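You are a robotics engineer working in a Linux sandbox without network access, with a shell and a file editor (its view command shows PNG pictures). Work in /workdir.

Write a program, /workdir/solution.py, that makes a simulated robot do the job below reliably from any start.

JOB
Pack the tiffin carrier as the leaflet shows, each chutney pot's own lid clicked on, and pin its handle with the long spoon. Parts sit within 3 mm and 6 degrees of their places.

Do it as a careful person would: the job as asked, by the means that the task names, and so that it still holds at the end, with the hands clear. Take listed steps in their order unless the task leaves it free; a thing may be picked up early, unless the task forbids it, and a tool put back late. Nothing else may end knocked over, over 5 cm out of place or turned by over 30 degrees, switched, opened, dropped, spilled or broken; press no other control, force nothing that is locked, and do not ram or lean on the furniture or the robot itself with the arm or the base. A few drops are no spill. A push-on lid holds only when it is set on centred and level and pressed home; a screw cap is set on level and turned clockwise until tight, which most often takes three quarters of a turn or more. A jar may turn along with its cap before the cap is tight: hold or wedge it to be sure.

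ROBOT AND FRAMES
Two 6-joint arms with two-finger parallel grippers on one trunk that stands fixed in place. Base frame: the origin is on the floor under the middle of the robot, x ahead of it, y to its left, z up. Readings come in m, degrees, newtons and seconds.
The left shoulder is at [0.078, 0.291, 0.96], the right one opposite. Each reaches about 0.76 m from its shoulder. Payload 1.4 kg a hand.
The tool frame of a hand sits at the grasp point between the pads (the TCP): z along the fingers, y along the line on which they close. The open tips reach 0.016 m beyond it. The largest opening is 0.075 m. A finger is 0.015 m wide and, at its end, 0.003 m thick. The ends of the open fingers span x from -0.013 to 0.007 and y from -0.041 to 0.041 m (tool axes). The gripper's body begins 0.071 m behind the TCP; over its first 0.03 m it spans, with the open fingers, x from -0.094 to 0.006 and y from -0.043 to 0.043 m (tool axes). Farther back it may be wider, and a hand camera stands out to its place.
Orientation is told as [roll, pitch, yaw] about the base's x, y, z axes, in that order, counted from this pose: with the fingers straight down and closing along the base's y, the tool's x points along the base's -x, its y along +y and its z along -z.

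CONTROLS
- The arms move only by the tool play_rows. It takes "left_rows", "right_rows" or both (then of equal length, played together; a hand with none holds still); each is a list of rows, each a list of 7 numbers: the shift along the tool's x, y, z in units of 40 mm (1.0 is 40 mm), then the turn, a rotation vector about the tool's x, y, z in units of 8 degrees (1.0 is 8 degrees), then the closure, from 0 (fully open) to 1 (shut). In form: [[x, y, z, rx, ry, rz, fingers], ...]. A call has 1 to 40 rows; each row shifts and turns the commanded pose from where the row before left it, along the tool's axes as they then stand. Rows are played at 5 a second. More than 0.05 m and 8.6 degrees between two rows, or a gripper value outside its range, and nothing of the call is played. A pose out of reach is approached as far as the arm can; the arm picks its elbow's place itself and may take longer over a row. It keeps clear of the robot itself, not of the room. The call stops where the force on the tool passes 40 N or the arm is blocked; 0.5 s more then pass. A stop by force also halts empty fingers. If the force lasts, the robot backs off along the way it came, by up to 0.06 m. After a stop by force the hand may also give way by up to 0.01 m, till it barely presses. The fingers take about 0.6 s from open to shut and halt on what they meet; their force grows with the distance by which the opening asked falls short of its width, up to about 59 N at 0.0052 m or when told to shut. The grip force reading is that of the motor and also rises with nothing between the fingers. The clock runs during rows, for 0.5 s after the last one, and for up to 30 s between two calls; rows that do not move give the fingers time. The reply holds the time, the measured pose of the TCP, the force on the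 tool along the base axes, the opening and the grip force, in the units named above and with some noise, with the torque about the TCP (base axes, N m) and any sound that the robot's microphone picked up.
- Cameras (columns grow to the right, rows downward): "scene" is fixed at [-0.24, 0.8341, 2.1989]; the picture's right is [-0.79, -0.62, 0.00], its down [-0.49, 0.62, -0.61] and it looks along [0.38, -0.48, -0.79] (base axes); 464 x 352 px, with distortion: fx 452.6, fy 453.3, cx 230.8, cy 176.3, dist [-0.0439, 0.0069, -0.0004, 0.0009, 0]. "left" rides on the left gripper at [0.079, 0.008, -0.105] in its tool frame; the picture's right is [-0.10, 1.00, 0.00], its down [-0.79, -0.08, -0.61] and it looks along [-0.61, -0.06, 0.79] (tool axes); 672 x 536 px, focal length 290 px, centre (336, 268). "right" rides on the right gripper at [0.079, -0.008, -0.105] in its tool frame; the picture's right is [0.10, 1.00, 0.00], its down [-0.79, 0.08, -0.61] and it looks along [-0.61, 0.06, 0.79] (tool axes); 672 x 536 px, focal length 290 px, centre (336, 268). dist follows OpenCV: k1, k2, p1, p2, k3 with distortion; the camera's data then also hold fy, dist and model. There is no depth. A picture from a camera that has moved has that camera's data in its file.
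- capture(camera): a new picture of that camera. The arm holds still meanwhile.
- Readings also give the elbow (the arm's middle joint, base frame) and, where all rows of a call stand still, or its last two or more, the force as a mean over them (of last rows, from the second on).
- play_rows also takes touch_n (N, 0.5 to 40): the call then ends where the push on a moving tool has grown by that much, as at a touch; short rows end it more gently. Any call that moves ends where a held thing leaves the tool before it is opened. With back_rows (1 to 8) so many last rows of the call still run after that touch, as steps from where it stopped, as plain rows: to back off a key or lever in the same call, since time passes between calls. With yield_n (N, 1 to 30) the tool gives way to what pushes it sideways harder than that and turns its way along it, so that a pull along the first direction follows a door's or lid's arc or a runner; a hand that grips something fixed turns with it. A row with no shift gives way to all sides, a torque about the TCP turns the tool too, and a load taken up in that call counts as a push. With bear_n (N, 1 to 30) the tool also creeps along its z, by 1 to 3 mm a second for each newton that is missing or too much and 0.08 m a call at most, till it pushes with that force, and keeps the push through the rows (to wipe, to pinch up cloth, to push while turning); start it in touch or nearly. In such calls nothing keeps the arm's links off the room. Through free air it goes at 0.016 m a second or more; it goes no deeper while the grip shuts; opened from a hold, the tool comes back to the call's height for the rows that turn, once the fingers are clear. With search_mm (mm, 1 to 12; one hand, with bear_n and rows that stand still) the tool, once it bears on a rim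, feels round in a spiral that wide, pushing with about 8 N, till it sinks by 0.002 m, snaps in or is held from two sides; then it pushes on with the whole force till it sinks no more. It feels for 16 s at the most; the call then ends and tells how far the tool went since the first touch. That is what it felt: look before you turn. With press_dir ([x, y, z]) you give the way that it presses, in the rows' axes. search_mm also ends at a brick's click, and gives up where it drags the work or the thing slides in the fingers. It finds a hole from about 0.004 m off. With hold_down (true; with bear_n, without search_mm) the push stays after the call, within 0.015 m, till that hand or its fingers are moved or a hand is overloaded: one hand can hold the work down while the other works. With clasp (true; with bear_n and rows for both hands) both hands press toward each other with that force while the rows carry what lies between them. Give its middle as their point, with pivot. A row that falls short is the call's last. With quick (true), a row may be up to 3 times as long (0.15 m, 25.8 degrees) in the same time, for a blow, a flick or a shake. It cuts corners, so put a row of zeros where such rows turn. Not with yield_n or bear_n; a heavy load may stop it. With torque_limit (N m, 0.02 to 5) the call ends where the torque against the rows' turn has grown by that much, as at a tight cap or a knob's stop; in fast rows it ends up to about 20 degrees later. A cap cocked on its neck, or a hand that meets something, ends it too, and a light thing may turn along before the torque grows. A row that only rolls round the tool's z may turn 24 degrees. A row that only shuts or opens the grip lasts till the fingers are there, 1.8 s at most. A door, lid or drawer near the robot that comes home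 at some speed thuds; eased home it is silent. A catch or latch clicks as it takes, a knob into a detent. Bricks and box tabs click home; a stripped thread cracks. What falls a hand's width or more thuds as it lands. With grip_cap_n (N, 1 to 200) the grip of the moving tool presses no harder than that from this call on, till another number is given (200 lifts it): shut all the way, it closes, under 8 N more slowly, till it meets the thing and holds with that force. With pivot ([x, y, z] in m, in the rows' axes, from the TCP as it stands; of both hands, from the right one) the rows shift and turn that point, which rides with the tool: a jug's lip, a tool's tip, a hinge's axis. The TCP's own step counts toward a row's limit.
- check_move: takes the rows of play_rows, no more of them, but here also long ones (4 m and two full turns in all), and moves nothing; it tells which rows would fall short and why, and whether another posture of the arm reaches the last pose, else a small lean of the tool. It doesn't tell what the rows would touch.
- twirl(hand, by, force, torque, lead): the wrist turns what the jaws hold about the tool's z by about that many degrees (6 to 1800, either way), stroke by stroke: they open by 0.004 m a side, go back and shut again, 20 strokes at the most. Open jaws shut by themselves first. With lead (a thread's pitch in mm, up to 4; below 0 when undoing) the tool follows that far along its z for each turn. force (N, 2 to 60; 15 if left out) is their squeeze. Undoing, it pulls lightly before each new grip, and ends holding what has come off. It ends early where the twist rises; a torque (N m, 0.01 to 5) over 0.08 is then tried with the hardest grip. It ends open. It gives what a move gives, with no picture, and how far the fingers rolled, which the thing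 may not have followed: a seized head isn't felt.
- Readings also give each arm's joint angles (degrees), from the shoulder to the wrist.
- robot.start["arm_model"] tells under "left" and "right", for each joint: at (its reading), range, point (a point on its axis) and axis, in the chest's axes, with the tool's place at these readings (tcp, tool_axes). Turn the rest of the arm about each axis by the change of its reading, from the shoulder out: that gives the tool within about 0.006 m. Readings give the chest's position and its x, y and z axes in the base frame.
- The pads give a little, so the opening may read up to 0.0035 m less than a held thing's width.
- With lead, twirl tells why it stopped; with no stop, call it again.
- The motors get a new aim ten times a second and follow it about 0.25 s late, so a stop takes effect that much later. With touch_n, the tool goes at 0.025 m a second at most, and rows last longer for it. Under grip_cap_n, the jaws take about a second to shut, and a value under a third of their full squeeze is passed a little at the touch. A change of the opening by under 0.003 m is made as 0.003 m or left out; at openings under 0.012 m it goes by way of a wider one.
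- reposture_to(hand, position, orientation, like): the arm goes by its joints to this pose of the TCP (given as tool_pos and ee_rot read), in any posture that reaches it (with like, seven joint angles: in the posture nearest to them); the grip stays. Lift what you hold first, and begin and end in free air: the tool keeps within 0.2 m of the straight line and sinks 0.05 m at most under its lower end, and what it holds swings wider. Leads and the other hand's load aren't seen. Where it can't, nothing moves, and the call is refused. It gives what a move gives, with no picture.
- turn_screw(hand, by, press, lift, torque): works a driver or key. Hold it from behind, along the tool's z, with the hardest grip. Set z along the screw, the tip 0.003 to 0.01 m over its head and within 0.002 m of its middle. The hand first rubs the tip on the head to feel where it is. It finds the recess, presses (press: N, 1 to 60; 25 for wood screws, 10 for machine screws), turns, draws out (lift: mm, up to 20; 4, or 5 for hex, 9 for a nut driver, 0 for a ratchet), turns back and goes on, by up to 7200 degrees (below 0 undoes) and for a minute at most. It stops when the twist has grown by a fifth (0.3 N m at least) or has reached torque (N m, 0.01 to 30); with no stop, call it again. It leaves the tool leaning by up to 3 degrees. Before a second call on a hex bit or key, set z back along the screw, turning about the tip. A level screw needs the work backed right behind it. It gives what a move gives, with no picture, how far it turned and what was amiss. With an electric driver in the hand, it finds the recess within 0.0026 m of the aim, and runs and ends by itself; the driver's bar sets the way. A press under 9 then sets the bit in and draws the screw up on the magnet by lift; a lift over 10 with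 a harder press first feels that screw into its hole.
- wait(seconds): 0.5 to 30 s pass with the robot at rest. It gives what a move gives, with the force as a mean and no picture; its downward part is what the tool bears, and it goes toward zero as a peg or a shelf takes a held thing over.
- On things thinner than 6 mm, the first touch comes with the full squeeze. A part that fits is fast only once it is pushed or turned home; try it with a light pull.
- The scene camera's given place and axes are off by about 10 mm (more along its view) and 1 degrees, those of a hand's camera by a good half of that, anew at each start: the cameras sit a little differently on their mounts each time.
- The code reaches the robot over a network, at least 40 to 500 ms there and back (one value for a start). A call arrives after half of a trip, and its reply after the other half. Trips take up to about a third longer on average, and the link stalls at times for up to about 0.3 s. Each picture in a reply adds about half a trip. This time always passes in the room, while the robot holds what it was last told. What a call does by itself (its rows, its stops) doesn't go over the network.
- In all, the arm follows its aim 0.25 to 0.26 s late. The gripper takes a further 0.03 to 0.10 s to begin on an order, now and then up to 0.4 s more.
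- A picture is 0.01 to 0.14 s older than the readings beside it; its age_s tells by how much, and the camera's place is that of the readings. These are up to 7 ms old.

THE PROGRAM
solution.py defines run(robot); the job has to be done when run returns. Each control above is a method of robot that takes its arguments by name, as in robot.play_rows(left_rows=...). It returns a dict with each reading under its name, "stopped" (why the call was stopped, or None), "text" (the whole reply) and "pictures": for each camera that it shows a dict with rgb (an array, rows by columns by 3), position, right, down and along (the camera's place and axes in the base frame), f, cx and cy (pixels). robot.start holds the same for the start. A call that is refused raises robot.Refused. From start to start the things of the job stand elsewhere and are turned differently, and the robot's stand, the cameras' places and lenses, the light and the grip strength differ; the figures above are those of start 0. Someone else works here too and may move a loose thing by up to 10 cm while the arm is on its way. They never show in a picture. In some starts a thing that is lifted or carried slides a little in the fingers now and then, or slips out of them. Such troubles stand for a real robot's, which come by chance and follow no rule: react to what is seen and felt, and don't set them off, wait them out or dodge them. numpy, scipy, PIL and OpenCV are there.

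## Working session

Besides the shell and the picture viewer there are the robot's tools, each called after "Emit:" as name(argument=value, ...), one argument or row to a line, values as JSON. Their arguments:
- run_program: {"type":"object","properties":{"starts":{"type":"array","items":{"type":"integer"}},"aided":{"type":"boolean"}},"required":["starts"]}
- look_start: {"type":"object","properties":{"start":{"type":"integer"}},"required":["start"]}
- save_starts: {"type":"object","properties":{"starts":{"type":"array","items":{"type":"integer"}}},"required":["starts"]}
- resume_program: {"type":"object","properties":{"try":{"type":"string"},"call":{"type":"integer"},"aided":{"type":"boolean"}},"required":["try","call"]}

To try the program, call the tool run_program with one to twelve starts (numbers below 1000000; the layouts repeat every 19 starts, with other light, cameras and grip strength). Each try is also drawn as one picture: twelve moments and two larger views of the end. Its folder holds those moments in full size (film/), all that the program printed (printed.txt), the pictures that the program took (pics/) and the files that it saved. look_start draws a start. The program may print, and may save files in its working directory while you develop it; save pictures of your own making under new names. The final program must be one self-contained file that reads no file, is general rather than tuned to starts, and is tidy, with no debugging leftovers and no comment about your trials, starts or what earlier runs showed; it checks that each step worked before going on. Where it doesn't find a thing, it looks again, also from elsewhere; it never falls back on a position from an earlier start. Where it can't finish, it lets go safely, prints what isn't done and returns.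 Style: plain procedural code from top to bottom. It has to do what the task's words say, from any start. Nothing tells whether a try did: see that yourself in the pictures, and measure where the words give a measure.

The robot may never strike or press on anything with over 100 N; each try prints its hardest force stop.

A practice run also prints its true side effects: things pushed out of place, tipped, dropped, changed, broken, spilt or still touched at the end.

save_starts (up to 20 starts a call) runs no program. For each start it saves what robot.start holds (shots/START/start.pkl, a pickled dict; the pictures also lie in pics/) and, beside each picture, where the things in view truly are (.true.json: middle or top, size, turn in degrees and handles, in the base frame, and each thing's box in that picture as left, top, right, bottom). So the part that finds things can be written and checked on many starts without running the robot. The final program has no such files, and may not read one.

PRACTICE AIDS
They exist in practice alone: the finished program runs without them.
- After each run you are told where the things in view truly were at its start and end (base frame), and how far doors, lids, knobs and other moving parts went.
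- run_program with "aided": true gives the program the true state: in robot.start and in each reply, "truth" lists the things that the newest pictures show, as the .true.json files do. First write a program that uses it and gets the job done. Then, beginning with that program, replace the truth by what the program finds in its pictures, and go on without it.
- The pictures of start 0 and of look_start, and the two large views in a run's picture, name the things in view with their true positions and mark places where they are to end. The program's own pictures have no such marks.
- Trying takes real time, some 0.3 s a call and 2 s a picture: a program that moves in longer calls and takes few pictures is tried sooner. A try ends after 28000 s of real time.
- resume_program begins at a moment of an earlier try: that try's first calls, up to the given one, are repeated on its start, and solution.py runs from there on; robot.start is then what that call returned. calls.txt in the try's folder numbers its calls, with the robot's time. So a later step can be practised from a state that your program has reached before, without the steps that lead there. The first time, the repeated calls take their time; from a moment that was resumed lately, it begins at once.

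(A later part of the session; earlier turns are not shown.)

Emit:
run_program(
  starts=[15,9,3],
  aided=true,
)

```text
start 15: the program ran to its end; ended at 197 s after 116 calls; force stops 0; side effects: none; picture: runs/011_start15/film.png
truly, at the start (base frame, m): tiffin carrier middle [0.518, -0.098, 0.826], turned -85.0 degrees; idli middle [0.401, -0.246, 0.753], turned -91.0 degrees; idli middle [0.401, -0.322, 0.753], turned -91.0 degrees; idli middle [0.4, -0.398, 0.753], turned -91.0 degrees; idli middle [0.399, -0.474, 0.753], turned -91.0 degrees; steel tier middle [0.385, 0.253, 0.767], turned -93.0 degrees; steel tier middle [0.551, 0.245, 0.767], turned -93.0 degrees; mint chutney pot middle [0.503, 0.129, 0.757], turned -93.0 degrees; tomato chutney pot middle [0.5, 0.053, 0.757], turned -93.0 degrees; vada middle [0.487, -0.266, 0.754], turned -91.0 degrees; vada middle [0.486, -0.361, 0.754], turned -91.0 degrees; vada middle [0.485, -0.456, 0.754], turned -91.0 degrees; tiffin lid middle [0.378, 0.097, 0.757], turned -93.0 degrees; carrying handle middle [0.578, -0.361, 0.777], turned -91.0 degrees; long tiffin spoon middle [0.333, -0.358, 0.754], turned -91.0 degrees; green pot lid middle [0.583, 0.126, 0.749], turned -93.0 degrees
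truly, at the end (base frame, m): tiffin carrier middle [0.525, -0.108, 0.826], turned -69.0 degrees; idli middle [0.401, -0.246, 0.753], turned -91.0 degrees; idli middle [0.401, -0.322, 0.753], turned -91.0 degrees; idli middle [0.4, -0.398, 0.753], turned -91.0 degrees; idli middle [0.399, -0.474, 0.753], turned -91.0 degrees; steel tier middle [0.385, 0.253, 0.767], turned -93.0 degrees; steel tier middle [0.551, 0.245, 0.767], turned -93.0 degrees; mint chutney pot middle [0.503, 0.129, 0.757], turned -93.0 degrees; tomato chutney pot middle [0.5, 0.053, 0.757], turned -93.0 degrees; vada middle [0.487, -0.266, 0.754], turned -91.0 degrees; vada middle [0.486, -0.361, 0.754], turned -91.0 degrees; vada middle [0.485, -0.456, 0.754], turned -91.0 degrees; tiffin lid middle [0.378, 0.097, 0.757], turned -93.0 degrees; carrying handle middle [0.578, -0.361, 0.777], turned -91.0 degrees; long tiffin spoon middle [0.333, -0.358, 0.754], turned -91.0 degrees; green pot lid middle [0.583, 0.126, 0.749], turned -93.0 degrees
real 153 cpu 19 pics 41

start 9: the program ran to its end; ended at 187 s after 112 calls; force stops 0; side effects: none; picture: runs/011_start9/film.png
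truly, at the start (base frame, m): tiffin carrier middle [0.507, 0.107, 0.826], turned -114.0 degrees; idli middle [0.4, -0.078, 0.753], turned -88.0 degrees; idli middle [0.402, -0.154, 0.753], turned -88.0 degrees; idli middle [0.404, -0.23, 0.753], turned -88.0 degrees; idli middle [0.407, -0.306, 0.753], turned -88.0 degrees; steel tier middle [0.387, 0.478, 0.767], turned -91.0 degrees; steel tier middle [0.553, 0.475, 0.767], turned -91.0 degrees; mint chutney pot middle [0.509, 0.357, 0.757], turned -91.0 degrees; tomato chutney pot middle [0.507, 0.281, 0.757], turned -91.0 degrees; vada middle [0.486, -0.094, 0.754], turned -88.0 degrees; vada middle [0.489, -0.189, 0.754], turned -88.0 degrees; vada middle [0.492, -0.284, 0.754], turned -88.0 degrees; tiffin lid middle [0.384, 0.322, 0.757], turned -91.0 degrees; carrying handle middle [0.581, -0.186, 0.777], turned -88.0 degrees; long tiffin spoon middle [0.336, -0.192, 0.754], turned -88.0 degrees; green pot lid middle [0.588, 0.356, 0.749], turned -91.0 degrees
truly, at the end (base frame, m): tiffin carrier middle [0.507, 0.107, 0.826], turned -114.0 degrees; idli middle [0.4, -0.078, 0.753], turned -88.0 degrees; idli middle [0.402, -0.154, 0.753], turned -88.0 degrees; idli middle [0.404, -0.23, 0.753], turned -88.0 degrees; idli middle [0.407, -0.306, 0.753], turned -88.0 degrees; steel tier middle [0.387, 0.478, 0.767], turned -91.0 degrees; steel tier middle [0.553, 0.475, 0.767], turned -91.0 degrees; mint chutney pot middle [0.509, 0.357, 0.757], turned -91.0 degrees; tomato chutney pot middle [0.507, 0.281, 0.757], turned -91.0 degrees; vada middle [0.486, -0.094, 0.754], turned -88.0 degrees; vada middle [0.489, -0.189, 0.754], turned -88.0 degrees; vada middle [0.492, -0.284, 0.754], turned -88.0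 degrees; tiffin lid middle [0.384, 0.322, 0.757], turned -91.0 degrees; carrying handle middle [0.581, -0.186, 0.777], turned -88.0 degrees; long tiffin spoon middle [0.336, -0.192, 0.754], turned -88.0 degrees; green pot lid middle [0.588, 0.356, 0.749], turned -91.0 degrees
real 141 cpu 18 pics 41

start 3: the program ran to its end; ended at 195 s after 124 calls; force stops 0; side effects: none; picture: runs/011_start3/film.png
truly, at the start (base frame, m): tiffin carrier middle [0.524, 0.052, 0.826], turned -84.0 degrees; idli middle [0.446, -0.106, 0.753], turned -87.0 degrees; idli middle [0.45, -0.182, 0.753], turned -87.0 degrees; idli middle [0.453, -0.258, 0.753], turned -87.0 degrees; idli middle [0.457, -0.334, 0.753], turned -87.0 degrees; steel tier middle [0.439, 0.419, 0.767], turned -91.0 degrees; steel tier middle [0.605, 0.417, 0.767], turned -91.0 degrees; mint chutney pot middle [0.561, 0.3, 0.757], turned -91.0 degrees; tomato chutney pot middle [0.56, 0.224, 0.757], turned -91.0 degrees; vada middle [0.533, -0.121, 0.754], turned -87.0 degrees; vada middle [0.537, -0.216, 0.754], turned -87.0 degrees; vada middle [0.542, -0.311, 0.754], turned -87.0 degrees; tiffin lid middle [0.437, 0.263, 0.757], turned -91.0 degrees; carrying handle middle [0.629, -0.212, 0.777], turned -87.0 degrees; long tiffin spoon middle [0.385, -0.222, 0.754], turned -87.0 degrees; green pot lid middle [0.641, 0.299, 0.749], turned -91.0 degrees
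truly, at the end (base frame, m): tiffin carrier middle [0.524, 0.052, 0.826], turned -84.0 degrees; idli middle [0.446, -0.106, 0.753], turned -87.0 degrees; idli middle [0.45, -0.182, 0.753], turned -87.0 degrees; idli middle [0.424, -0.239, 0.753], turned -87.0 degrees; idli middle [0.457, -0.334, 0.753], turned -87.0 degrees; steel tier middle [0.439, 0.419, 0.767], turned -91.0 degrees; steel tier middle [0.605, 0.417, 0.767], turned -91.0 degrees; mint chutney pot middle [0.561, 0.3, 0.757], turned -91.0 degrees; tomato chutney pot middle [0.56, 0.224, 0.757], turned -91.0 degrees; vada middle [0.533, -0.121, 0.754], turned -87.0 degrees; vada middle [0.537, -0.216, 0.754], turned -87.0 degrees; vada middle [0.542, -0.311, 0.754], turned -87.0 degrees; tiffin lid middle [0.437, 0.263, 0.757], turned -91.0 degrees; carrying handle middle [0.629, -0.212, 0.777], turned -87.0 degrees; long tiffin spoon middle [0.385, -0.222, 0.754], turned -87.0 degrees; green pot lid middle [0.641, 0.299, 0.749], turned -91.0 degrees
real 142 cpu 17 pics 41
```

```bash
cd /workdir; ls; ls src dev runs; wc -l src/*
```

```text
dev
pics
runs
shots
solution.py
src
start0
tools_truth.py
v
dev:
an5.py
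an7.py
an8.py
b_shapes_param.py
base0.py
build.py
cam.py
cams.pkl
cams1.pkl
dbg.py
e1.py
e2.py
e3.py
e4.py
e5.py
e6.py
e7.py
e8.py
ed.py
ev.py
feas.py
fing.py
fing2.py
fit1.py
fit2.py
kin.py
kin2.py
leaf.py
ly.py
mont.py
mp.py
off.py
ov.py
par.json
shapefit.py
vis0.py
x1.py
z.py

runs:
002_start1
003_start0
004_start15
005_start1
005_start11
005_start5
006_start15
007_start13
007_start5
008_start13
009_start13
009_start18
010_start0
010_start13
010_start15
010_start2
010_start7
010_start9
011_start15
011_start3
011_start9

src:
a_geometry.py
b_shapes.py
c_filter.py
d_seeing.py
e_moving.py
f_survey.py
  107 src/a_geometry.py
   99 src/b_shapes.py
  107 src/c_filter.py
  175 src/d_seeing.py
  190 src/e_moving.py
   70 src/f_survey.py
  748 total
```

```bash
cd /workdir; cat src/a_geometry.py src/b_shapes.py src/c_filter.py
```

```text
"""Packs the tiffin carrier as its leaflet shows and pins the handle with the long spoon.

Lengths are in mm and angles in degrees; a pose is a 4 x 4 matrix. One Kalman filter holds the errors of
both arms and their cameras together with the poses of all things. It is fed by fitting each thing's
outline to the edges in the hand cameras' pictures.
"""
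import cv2
import numpy as np
from numpy.linalg import inv, norm
from scipy.spatial import cKDTree
from scipy.spatial.transform import Rotation

# ---------------------------------------------------------------- poses and the arm

SIDE = {"left": 1, "right": -1}
LIMITS = np.array([[-148, 173], [-88, 118], [20, 175], [-88, 88], [2, 178], [-118, 118]], float)
FRICTION = np.array([0.17, 0.55, 0.42, 0.38, 0.28, 0.27])
DOWN = np.diag([-1.0, 1.0, -1.0])
X, Y, Z = np.eye(3)


def pose(p=(0, 0, 0), R=np.eye(3)):
    p = np.asarray(p, float)
    T = np.zeros(np.broadcast_shapes(p.shape[:-1], R.shape[:-2]) + (4, 4))
    T[..., :3, :3], T[..., :3, 3], T[..., 3, 3] = R, p, 1
    return T


def turn(v):
    return Rotation.from_rotvec(v, degrees=True).as_matrix()


def turn_of(T):
    return Rotation.from_matrix(T[..., :3, :3]).as_rotvec(degrees=True)


def nudge(v):
    """The pose that a shift and a rotation vector, six numbers in all, stand for."""
    return pose(v[..., :3], turn(v[..., 3:]))


def spin(T, vectors):
    return vectors @ np.swapaxes(T[..., :3, :3], -1, -2)


def apply(T, points):
    return spin(T, np.asarray(points, float)) + T[..., None, :3, 3]


def dot(a, b):
    return np.einsum("...i,...i->...", a, b)


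def grid(*axes):
    return np.stack(np.meshgrid(*axes, indexing="ij"), -1).reshape(-1, len(axes))


def yaw_of(T):
    return np.degrees(np.arctan2(T[1, 0], T[0, 0]))


def facing(heading, lean, tilt=0):
    """Tool axes with the fingers down, leaning out along the heading and tilted sideways."""
    angles = np.stack(np.broadcast_arrays(heading, tilt, -np.asarray(lean)), -1)
    return Rotation.from_euler("ZXY", angles, degrees=True).as_matrix() @ DOWN


def twists(T):
    """How shifts along and turns about the axes of T move a body, told at the base frame's origin."""
    R, M = T[:3, :3], np.zeros((6, 6))
    M[:3, :3], M[3:, 3:], M[:3, 3:] = R, R, np.radians(np.cross(T[:3, 3], R.T).T)
    return M


def joints(hand, T):
    """The six joint angles that put the tool at T; out of reach, the elbow comes out under its limit."""
    s, x, z = SIDE[hand], T[..., :3, 0], T[..., :3, 2]
    wrist = T[..., :3, 3] - 166.3 * z - 44 * x - [60, 300 * s, 960]
    heading = np.arctan2(wrist[..., 1], wrist[..., 0])
    c, n = np.cos(heading), np.sin(heading)
    dip = np.arctan2(-z[..., 2], z[..., 0] * c + z[..., 1] * n)
    swing = np.arcsin(np.clip(z[..., 1] * c - z[..., 0] * n, -1, 1))
    out = np.hypot(wrist[..., 0], wrist[..., 1]) - 20 - 74 * np.cos(dip)
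    up = wrist[..., 2] + 74 * np.sin(dip)
    upper, fore = 264, np.hypot(245, 60)
    bend = np.arccos(np.clip((out**2 + up**2 - upper**2 - fore**2) / (2 * upper * fore), -1, 1))
    shoulder = np.arctan2(out, up) - np.arctan2(fore * np.sin(bend), upper + fore * np.cos(bend))
    elbow = bend + np.arctan2(60, 245)
    x0 = -np.stack([np.sin(dip) * c, np.sin(dip) * n, np.cos(dip)], -1)
    roll = np.arctan2(dot(np.cross(x0, x), z), dot(x0, x))
    return np.degrees(np.stack([-s * heading, shoulder, elbow, dip + np.pi / 2 - shoulder - elbow,
                                np.pi / 2 + s * swing, -s * roll], -1))


def chain(hand, q):
    """The tool's pose at these joint angles, with each joint's axis and a point on it."""
    s = SIDE[hand]
    p, R, axes, points = np.zeros(q.shape[:-1] + (3,)) + [60, 300 * s, 960], turn(0 * q[..., :3]), [], []
    links = [[20, 0, 0], [0, 0, 264], [245, 0, 60], [74, 0, 0], [0, 0, 0], [166.3, 0, -44]]
    for axis, angle, link in zip([-s * Z, Y, Y, Y, s * Z, -s * X], (q - [0, 0, 90, 0, 90, 0]).T, links):
        axes.append(R @ axis)
        points.append(p)
        R = R @ turn(np.multiply.outer(angle, axis))
        p = p + R @ link
    return pose(p, R @ [Z, Y, -X]), np.stack(axes, -2), np.stack(points, -2)


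# ---------------------------------------------------------------- the shapes of the things


def wire(corners, across=Z, thickness=0, rounding=0, step=4):
    """Samples along a plate's edge: place, direction, outward side, half thickness and rounding."""
    corners, rows = np.asarray(corners, float), []
    for a, b in zip(corners, corners[1:]):
        along, n = (b - a) / norm(b - a), max(1, round(norm(b - a) / step))
        rows += [np.r_[a + (b - a) * (k + 0.5) / n, along, np.cross(along, across), across * thickness / 2, rounding]
                 for k in range(n)]
    return np.array(rows)


def ring(radius, z, thickness=0, rounding=0):
    """Samples round a level circle; a radius below zero makes it the edge of a hole."""
    n = 36 if abs(radius) < 40 else 90
    a = np.linspace(0, 2 * np.pi * np.sign(radius), n + 1)
    r = (radius - rounding) / np.cos(np.pi / n)
    return wire(np.c_[r * np.cos(a), r * np.sin(a), z + 0 * a], Z, thickness, rounding, np.inf)


def both_ends(edges):
    return np.r_[edges, edges * ([-1, -1, 1] * 4 + [1])]


def slotted(x, y, low, high, slot_y, slot_low, slot_high, thickness):
    """The edges of two standing plates, at x and opposite, with a slot through each."""
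    plate = [[x, y, low], [x, y, high], [x, -y, high], [x, -y, low]]
    slot = [[x, slot_y, slot_low], [x, -slot_y, slot_low], [x, -slot_y, slot_high], [x, slot_y, slot_high]]
    return both_ends(np.r_[wire(plate, X, thickness), wire(slot + slot[:1], X, thickness)])


def flanks(a, b, radius):
    """The two sides of a cylinder whose axis runs from a to b."""
    return wire([a, b, a], 0 * Z, 0, radius)


def pan(low, floor):
    return np.r_[ring(68.1, 45.2), ring(-64.6, 45.2), ring(67.2, low), ring(-floor, 3.3)[::2], flanks(10 * Z, 40 * Z, 67.2)]


def handle_edges():
    a = np.radians(np.linspace(90, 36, 5))
    quarter = np.r_[17 * np.c_[np.cos(a), np.sin(a)], [[59, 10], [59, 17.6], [77.5, 17.6], [77.5, 15.2], [68.4, 15.2]]]
    quarter = np.c_[quarter, np.full(len(quarter), 1.9)]
    return np.r_[both_ends(wire(np.r_[quarter * [1, -1, 1], quarter[::-1]], Z, 3.8)), ring(-11.1, 1.9, 3.8)[::2],
                 slotted(65.6, 13.1, 6, 65.8, 7.9, 22.8, 31.1, 2.8), flanks([-60, 0, 57.4], [60, 0, 57.4], 7.1)]


def spoon_edges():
    a = np.linspace(-2.6, 2.6, 25)
    stem = np.array([[64, 5.9, 12], [-103, 5.9, 12], [-108.7, 2.8, 12]])
    return np.r_[wire(np.r_[stem, stem[::-1] * [1, -1, 1]], Z, 2.85),
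                 wire(np.c_[87.3 + 22 * np.cos(a), 15.7 * np.sin(a), np.full(len(a), 13.6)])]


def fingers(hand, opening):
    """The corners of both fingers' outlines as the hand's camera sees them, in the tool frame."""
    tip = [[7, 7.5, -11.2], [6.8, 2.8, 16], [7, 0, 16], [-6.3, 0.1, 16], [-36, 0.1, -31]]
    plain = [[-16, 24.8, -61.2], [7, 25, -61.2], [7, 25, -53.2]]
    racked = [[-16, 25.4, -68.1], [4.3, 25.4, -68.1], [6.7, 23.8, -49.2]]
    return [(np.array(root + tip) + Y * opening / 2) * [1, side * SIDE[hand], 1]
            for root, side in ((plain, -1), (racked, 1))]


PAN = [(64.5, 67, 6, 45), (0, 66.5, -3, 2)]
SHAPES = {
    "carrier": dict(edges=np.r_[pan(3, 66.5), slotted(71.55, 13, 48, 173, 7.9, 156.7, 164.9, 2.7)], tubes=PAN,
                    boxes=[(x, -13, 20, x + 3, 13, 157) for x in (-73, 70)]),
    "tier": dict(edges=pan(5, 61.8), tubes=PAN),
    "lid": dict(edges=np.r_[ring(67.6, 7, 3.7), ring(9.7, 25, 0, 2)[::2], ring(9.7, 9.2)[::2], flanks(11 * Z, 24 * Z, 9.7)],
                tubes=[(0, 67.5, 5, 9), (0, 9.5, 7, 26)]),
    "handle": dict(edges=handle_edges(), boxes=[(-64, -5, 52.4, 64, 5, 62.4), (-68, -10, 0, -12, 10, 3.8), (12, -10, 0, 68, 10, 3.8)]
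                   + [(x, -13, low, x + 3, 13, high) for x in (-67, 64) for low, high in ((3, 22), (32, 66))]),
    "spoon": dict(edges=spoon_edges(), boxes=[(-104, -6, 10.5, 65, 6, 13.5)]),
    "pot": dict(edges=np.r_[ring(22.1, 25.4, 0, 0.4), ring(-18.25, 25.4, 0, 0.4), ring(21.15, 3.3, 0, 3.3), flanks(4 * Z, 24 * Z, 21.15)],
                tubes=[(18.5, 21, 4, 25.5), (0, 19, 0, 15)]),
    "cap": dict(edges=ring(25.25, 4.7, 8.9, 0.3), tubes=[(0, 25.2, 0, 9.4)]),
    "idli": dict(edges=ring(23.05, 9.6, 0, 7.6), tubes=[(0, 21, 4.5, 14.7)]),
    "vada": dict(edges=ring(26, 9.95, 0, 9.6), tubes=[(0, 23.5, 3.5, 16.5)]),
}
for kind, radius in dict(carrier=68, tier=68, lid=68, handle=17, spoon=6, pot=22, cap=25.5, idli=23, vada=26).items():
    edges = SHAPES[kind]["edges"]
    cloud = [edges[:, :3] + edges[:, 6:9] * edges[:, 12:]]
    for inner, outer, low, high in SHAPES[kind].get("tubes", []):
        cloud += [ring(r, z)[::3, :3] for r in np.arange(outer, inner, -15) for z in np.arange(high, low, -12)]
    SHAPES[kind].update(radius=radius, cloud=np.concatenate(cloud)[np.r_[edges[:, 6:9].any(1) | (kind == "handle"), np.ones(sum(map(len, cloud[1:])), bool)]])

STEEL, RED, GREEN, BROWN = (0.34, 0.34), (0.59, 0.22), (0.25, 0.48), (0.5, 0.33)
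IDLIS = [nth + " idli" for nth in ("first", "second", "third", "fourth")]
VADAS = [nth + " vada" for nth in ("first", "second", "third")]
TIERS = ["first tier", "second tier"]
ON_TRAY = {"left": {"green pot": GREEN, "red pot": RED, "green cap": GREEN, "red cap": RED,
                    **dict.fromkeys(TIERS + ["lid"], STEEL)},
           "right": {**dict.fromkeys(VADAS, BROWN), **dict.fromkeys(IDLIS + ["spoon", "handle"], STEEL)}}
THINGS = {**ON_TRAY["left"], **ON_TRAY["right"], "carrier": STEEL}
TABLE, TRAY = 740, 744


# ---------------------------------------------------------------- what is known, and how well

USUAL_ERRORS = np.array([[0, 0, 0, 0, 0, 0], [-0.09, 0, 0, -0.03, 0, -0.03], [0, -0.25, -0.55, -1, -0.25, 0]])
ERROR_SPREAD = np.array([[0.7, 0.6, 0.8, 2.5, 2, 3], [0.04, 0.03, 0.04, 0.05, 0.07, 0.05], [0, 0.2, 0.25, 0.4, 0.3, 0]])
WOBBLE = np.array([0.5, 0.6, 0.5, 0.15, 0.12, 0.15])
arms, frames, belief = {}, {}, {}
chance = np.random.default_rng(0)


def unknowns(spread):
    """Adds numbers that are zero give or take their spread to the filter and returns their indices."""
    n = len(belief["mean"])
    belief["mean"] = np.pad(belief["mean"], (0, len(spread)))
    belief["cov"] = np.pad(belief["cov"], (0, len(spread)))
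    belief["cov"][n:, n:] = np.diag(np.square(spread))
    return slice(n, n + len(spread))


def joint_errors(hand, q, play):
    """How far the joints are from their readings, and the terms which that is made of:
    an offset, the side of its play that a joint rests on, and the lever of the hand's weight."""
    T, axes, points = chain(hand, q)
    lever = np.cross(axes, apply(T, [[-44, 0, -110]]) - points)[..., 2] / 300
    terms = np.stack(np.broadcast_arrays(1, play, lever), -2)
    return (terms * (USUAL_ERRORS + belief["mean"][arms[hand]["errors"]].reshape(3, 6))).sum(-2), terms


def arm_model(hand):
    """Where the tool is by the joint readings, and how that depends on the filter's numbers."""
    arm, base = arms[hand], belief["mean"][arms[hand]["base"]]
    errors, terms = joint_errors(hand, arm["q"], arm["play"])
    T, axes, points = chain(hand, arm["q"] + errors)
    J = np.zeros((6, len(belief["mean"])))
    J[:, arm["errors"]] = np.tile(np.c_[np.radians(np.cross(points + base, axes)), axes].T, 3) * terms.ravel()
    J[:3, arm["base"]] = np.eye(3)
    return pose(base) @ T, J


def locate(name):
    """The pose of a hand, camera, finger or thing, and how it depends on the filter's numbers."""
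    if name is None:
        return np.eye(4), np.zeros((6, len(belief["mean"])))
    frame = frames[name]
    T, J = arm_model(name) if name in SIDE else locate(frame["on"])
    T = T @ frame["at"] @ nudge(belief["mean"][frame["slot"]])
    J[:, frame["slot"]] = twists(T)
    return T, J


def where(name):
    return locate(name)[0]


def loosen(name, spread, about=None):
    """Lets a frame have shifted and turned by this much, along the axes of a pose or else its own."""
    slot = frames[name]["slot"]
    A = (np.eye(6) if about is None else inv(twists(where(name))) @ twists(about)) * spread
    belief["cov"][slot, slot] += A @ A.T


def put(name, T, spread, on=None, about=None):
    """Notes that a thing is at T, give or take the spread, and from now on moves with another frame."""
    frame = frames[name]
    frame.update(on=on, at=inv(where(on)) @ T, known=True)
    belief["mean"][frame["slot"]] = belief["cov"][frame["slot"]] = belief["cov"][:, frame["slot"]] = 0
    loosen(name, spread, about)


def note_joints(hand, q):
    """Follows the arm to new joint readings; the unexplained part of its error fades as it goes."""
    arm, slot = arms[hand], frames[hand]["slot"]
    kept = np.exp(-norm(q - arm["q"]) / 30 - 0.01)
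    arm.update(q=q, play=np.clip(arm["play"] + (q - arm["q"]) / 0.1, -1, 1))
    belief["mean"][slot] *= kept
    belief["cov"][slot] *= kept
    belief["cov"][:, slot] *= kept
    loosen(hand, np.sqrt(1 - kept**2) * WOBBLE)


def note_readings(reply):
    for hand, arm in arms.items():
        R = Rotation.from_euler("xyz", reply[hand + "_ee_rot"], degrees=True).as_matrix() @ DOWN
        arm.update(read=pose(1000 * np.array(reply[hand + "_tool_pos"]), R), opening=1000 * reply[hand + "_opening"],
                   force=np.array(reply[hand + "_force"]))
        note_joints(hand, joints(hand, arm["read"]))


def begin(start):
    """Sets the filter up. Whatever the joints' errors, the fingertips begin near where they are read."""
    arms.clear()
    frames.clear()
    belief.update(mean=np.zeros(0), cov=np.zeros((0, 0)))
    for hand, s in SIDE.items():
        arms[hand] = dict(errors=unknowns(ERROR_SPREAD.ravel()), base=unknowns([40] * 3), q=np.zeros(6), play=np.zeros(6),
                          sag=np.zeros(6), friction=FRICTION.copy(), closure=0.0, holds=None)
        axes = np.array([[-0.0975 * s, 0.99524, 0], [-0.78713, -0.07711 * s, -0.61195], [-0.60904, -0.05967 * s, 0.7909]])
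        frames[hand] = dict(at=pose(), slot=unknowns(WOBBLE))
        frames[hand, "camera"] = dict(on=hand, at=pose([79, 8 * s, -105], axes.T), slot=unknowns([4, 4, 8, 0.3, 0.3, 0.3]))
    for name, colour in THINGS.items():
        frames[name] = dict(slot=unknowns([0] * 6), known=False, on=None, colour=colour, **SHAPES[name.split()[-1]])
    note_readings(start)
    for hand, arm in arms.items():
        arm["aim"] = arm["read"]
        J = (inv(twists(arm["read"])) @ arm_model(hand)[1])[:3]
        belief["cov"] -= belief["cov"] @ J.T @ inv(J @ belief["cov"] @ J.T + 7**2 * np.eye(3)) @ J @ belief["cov"]
```

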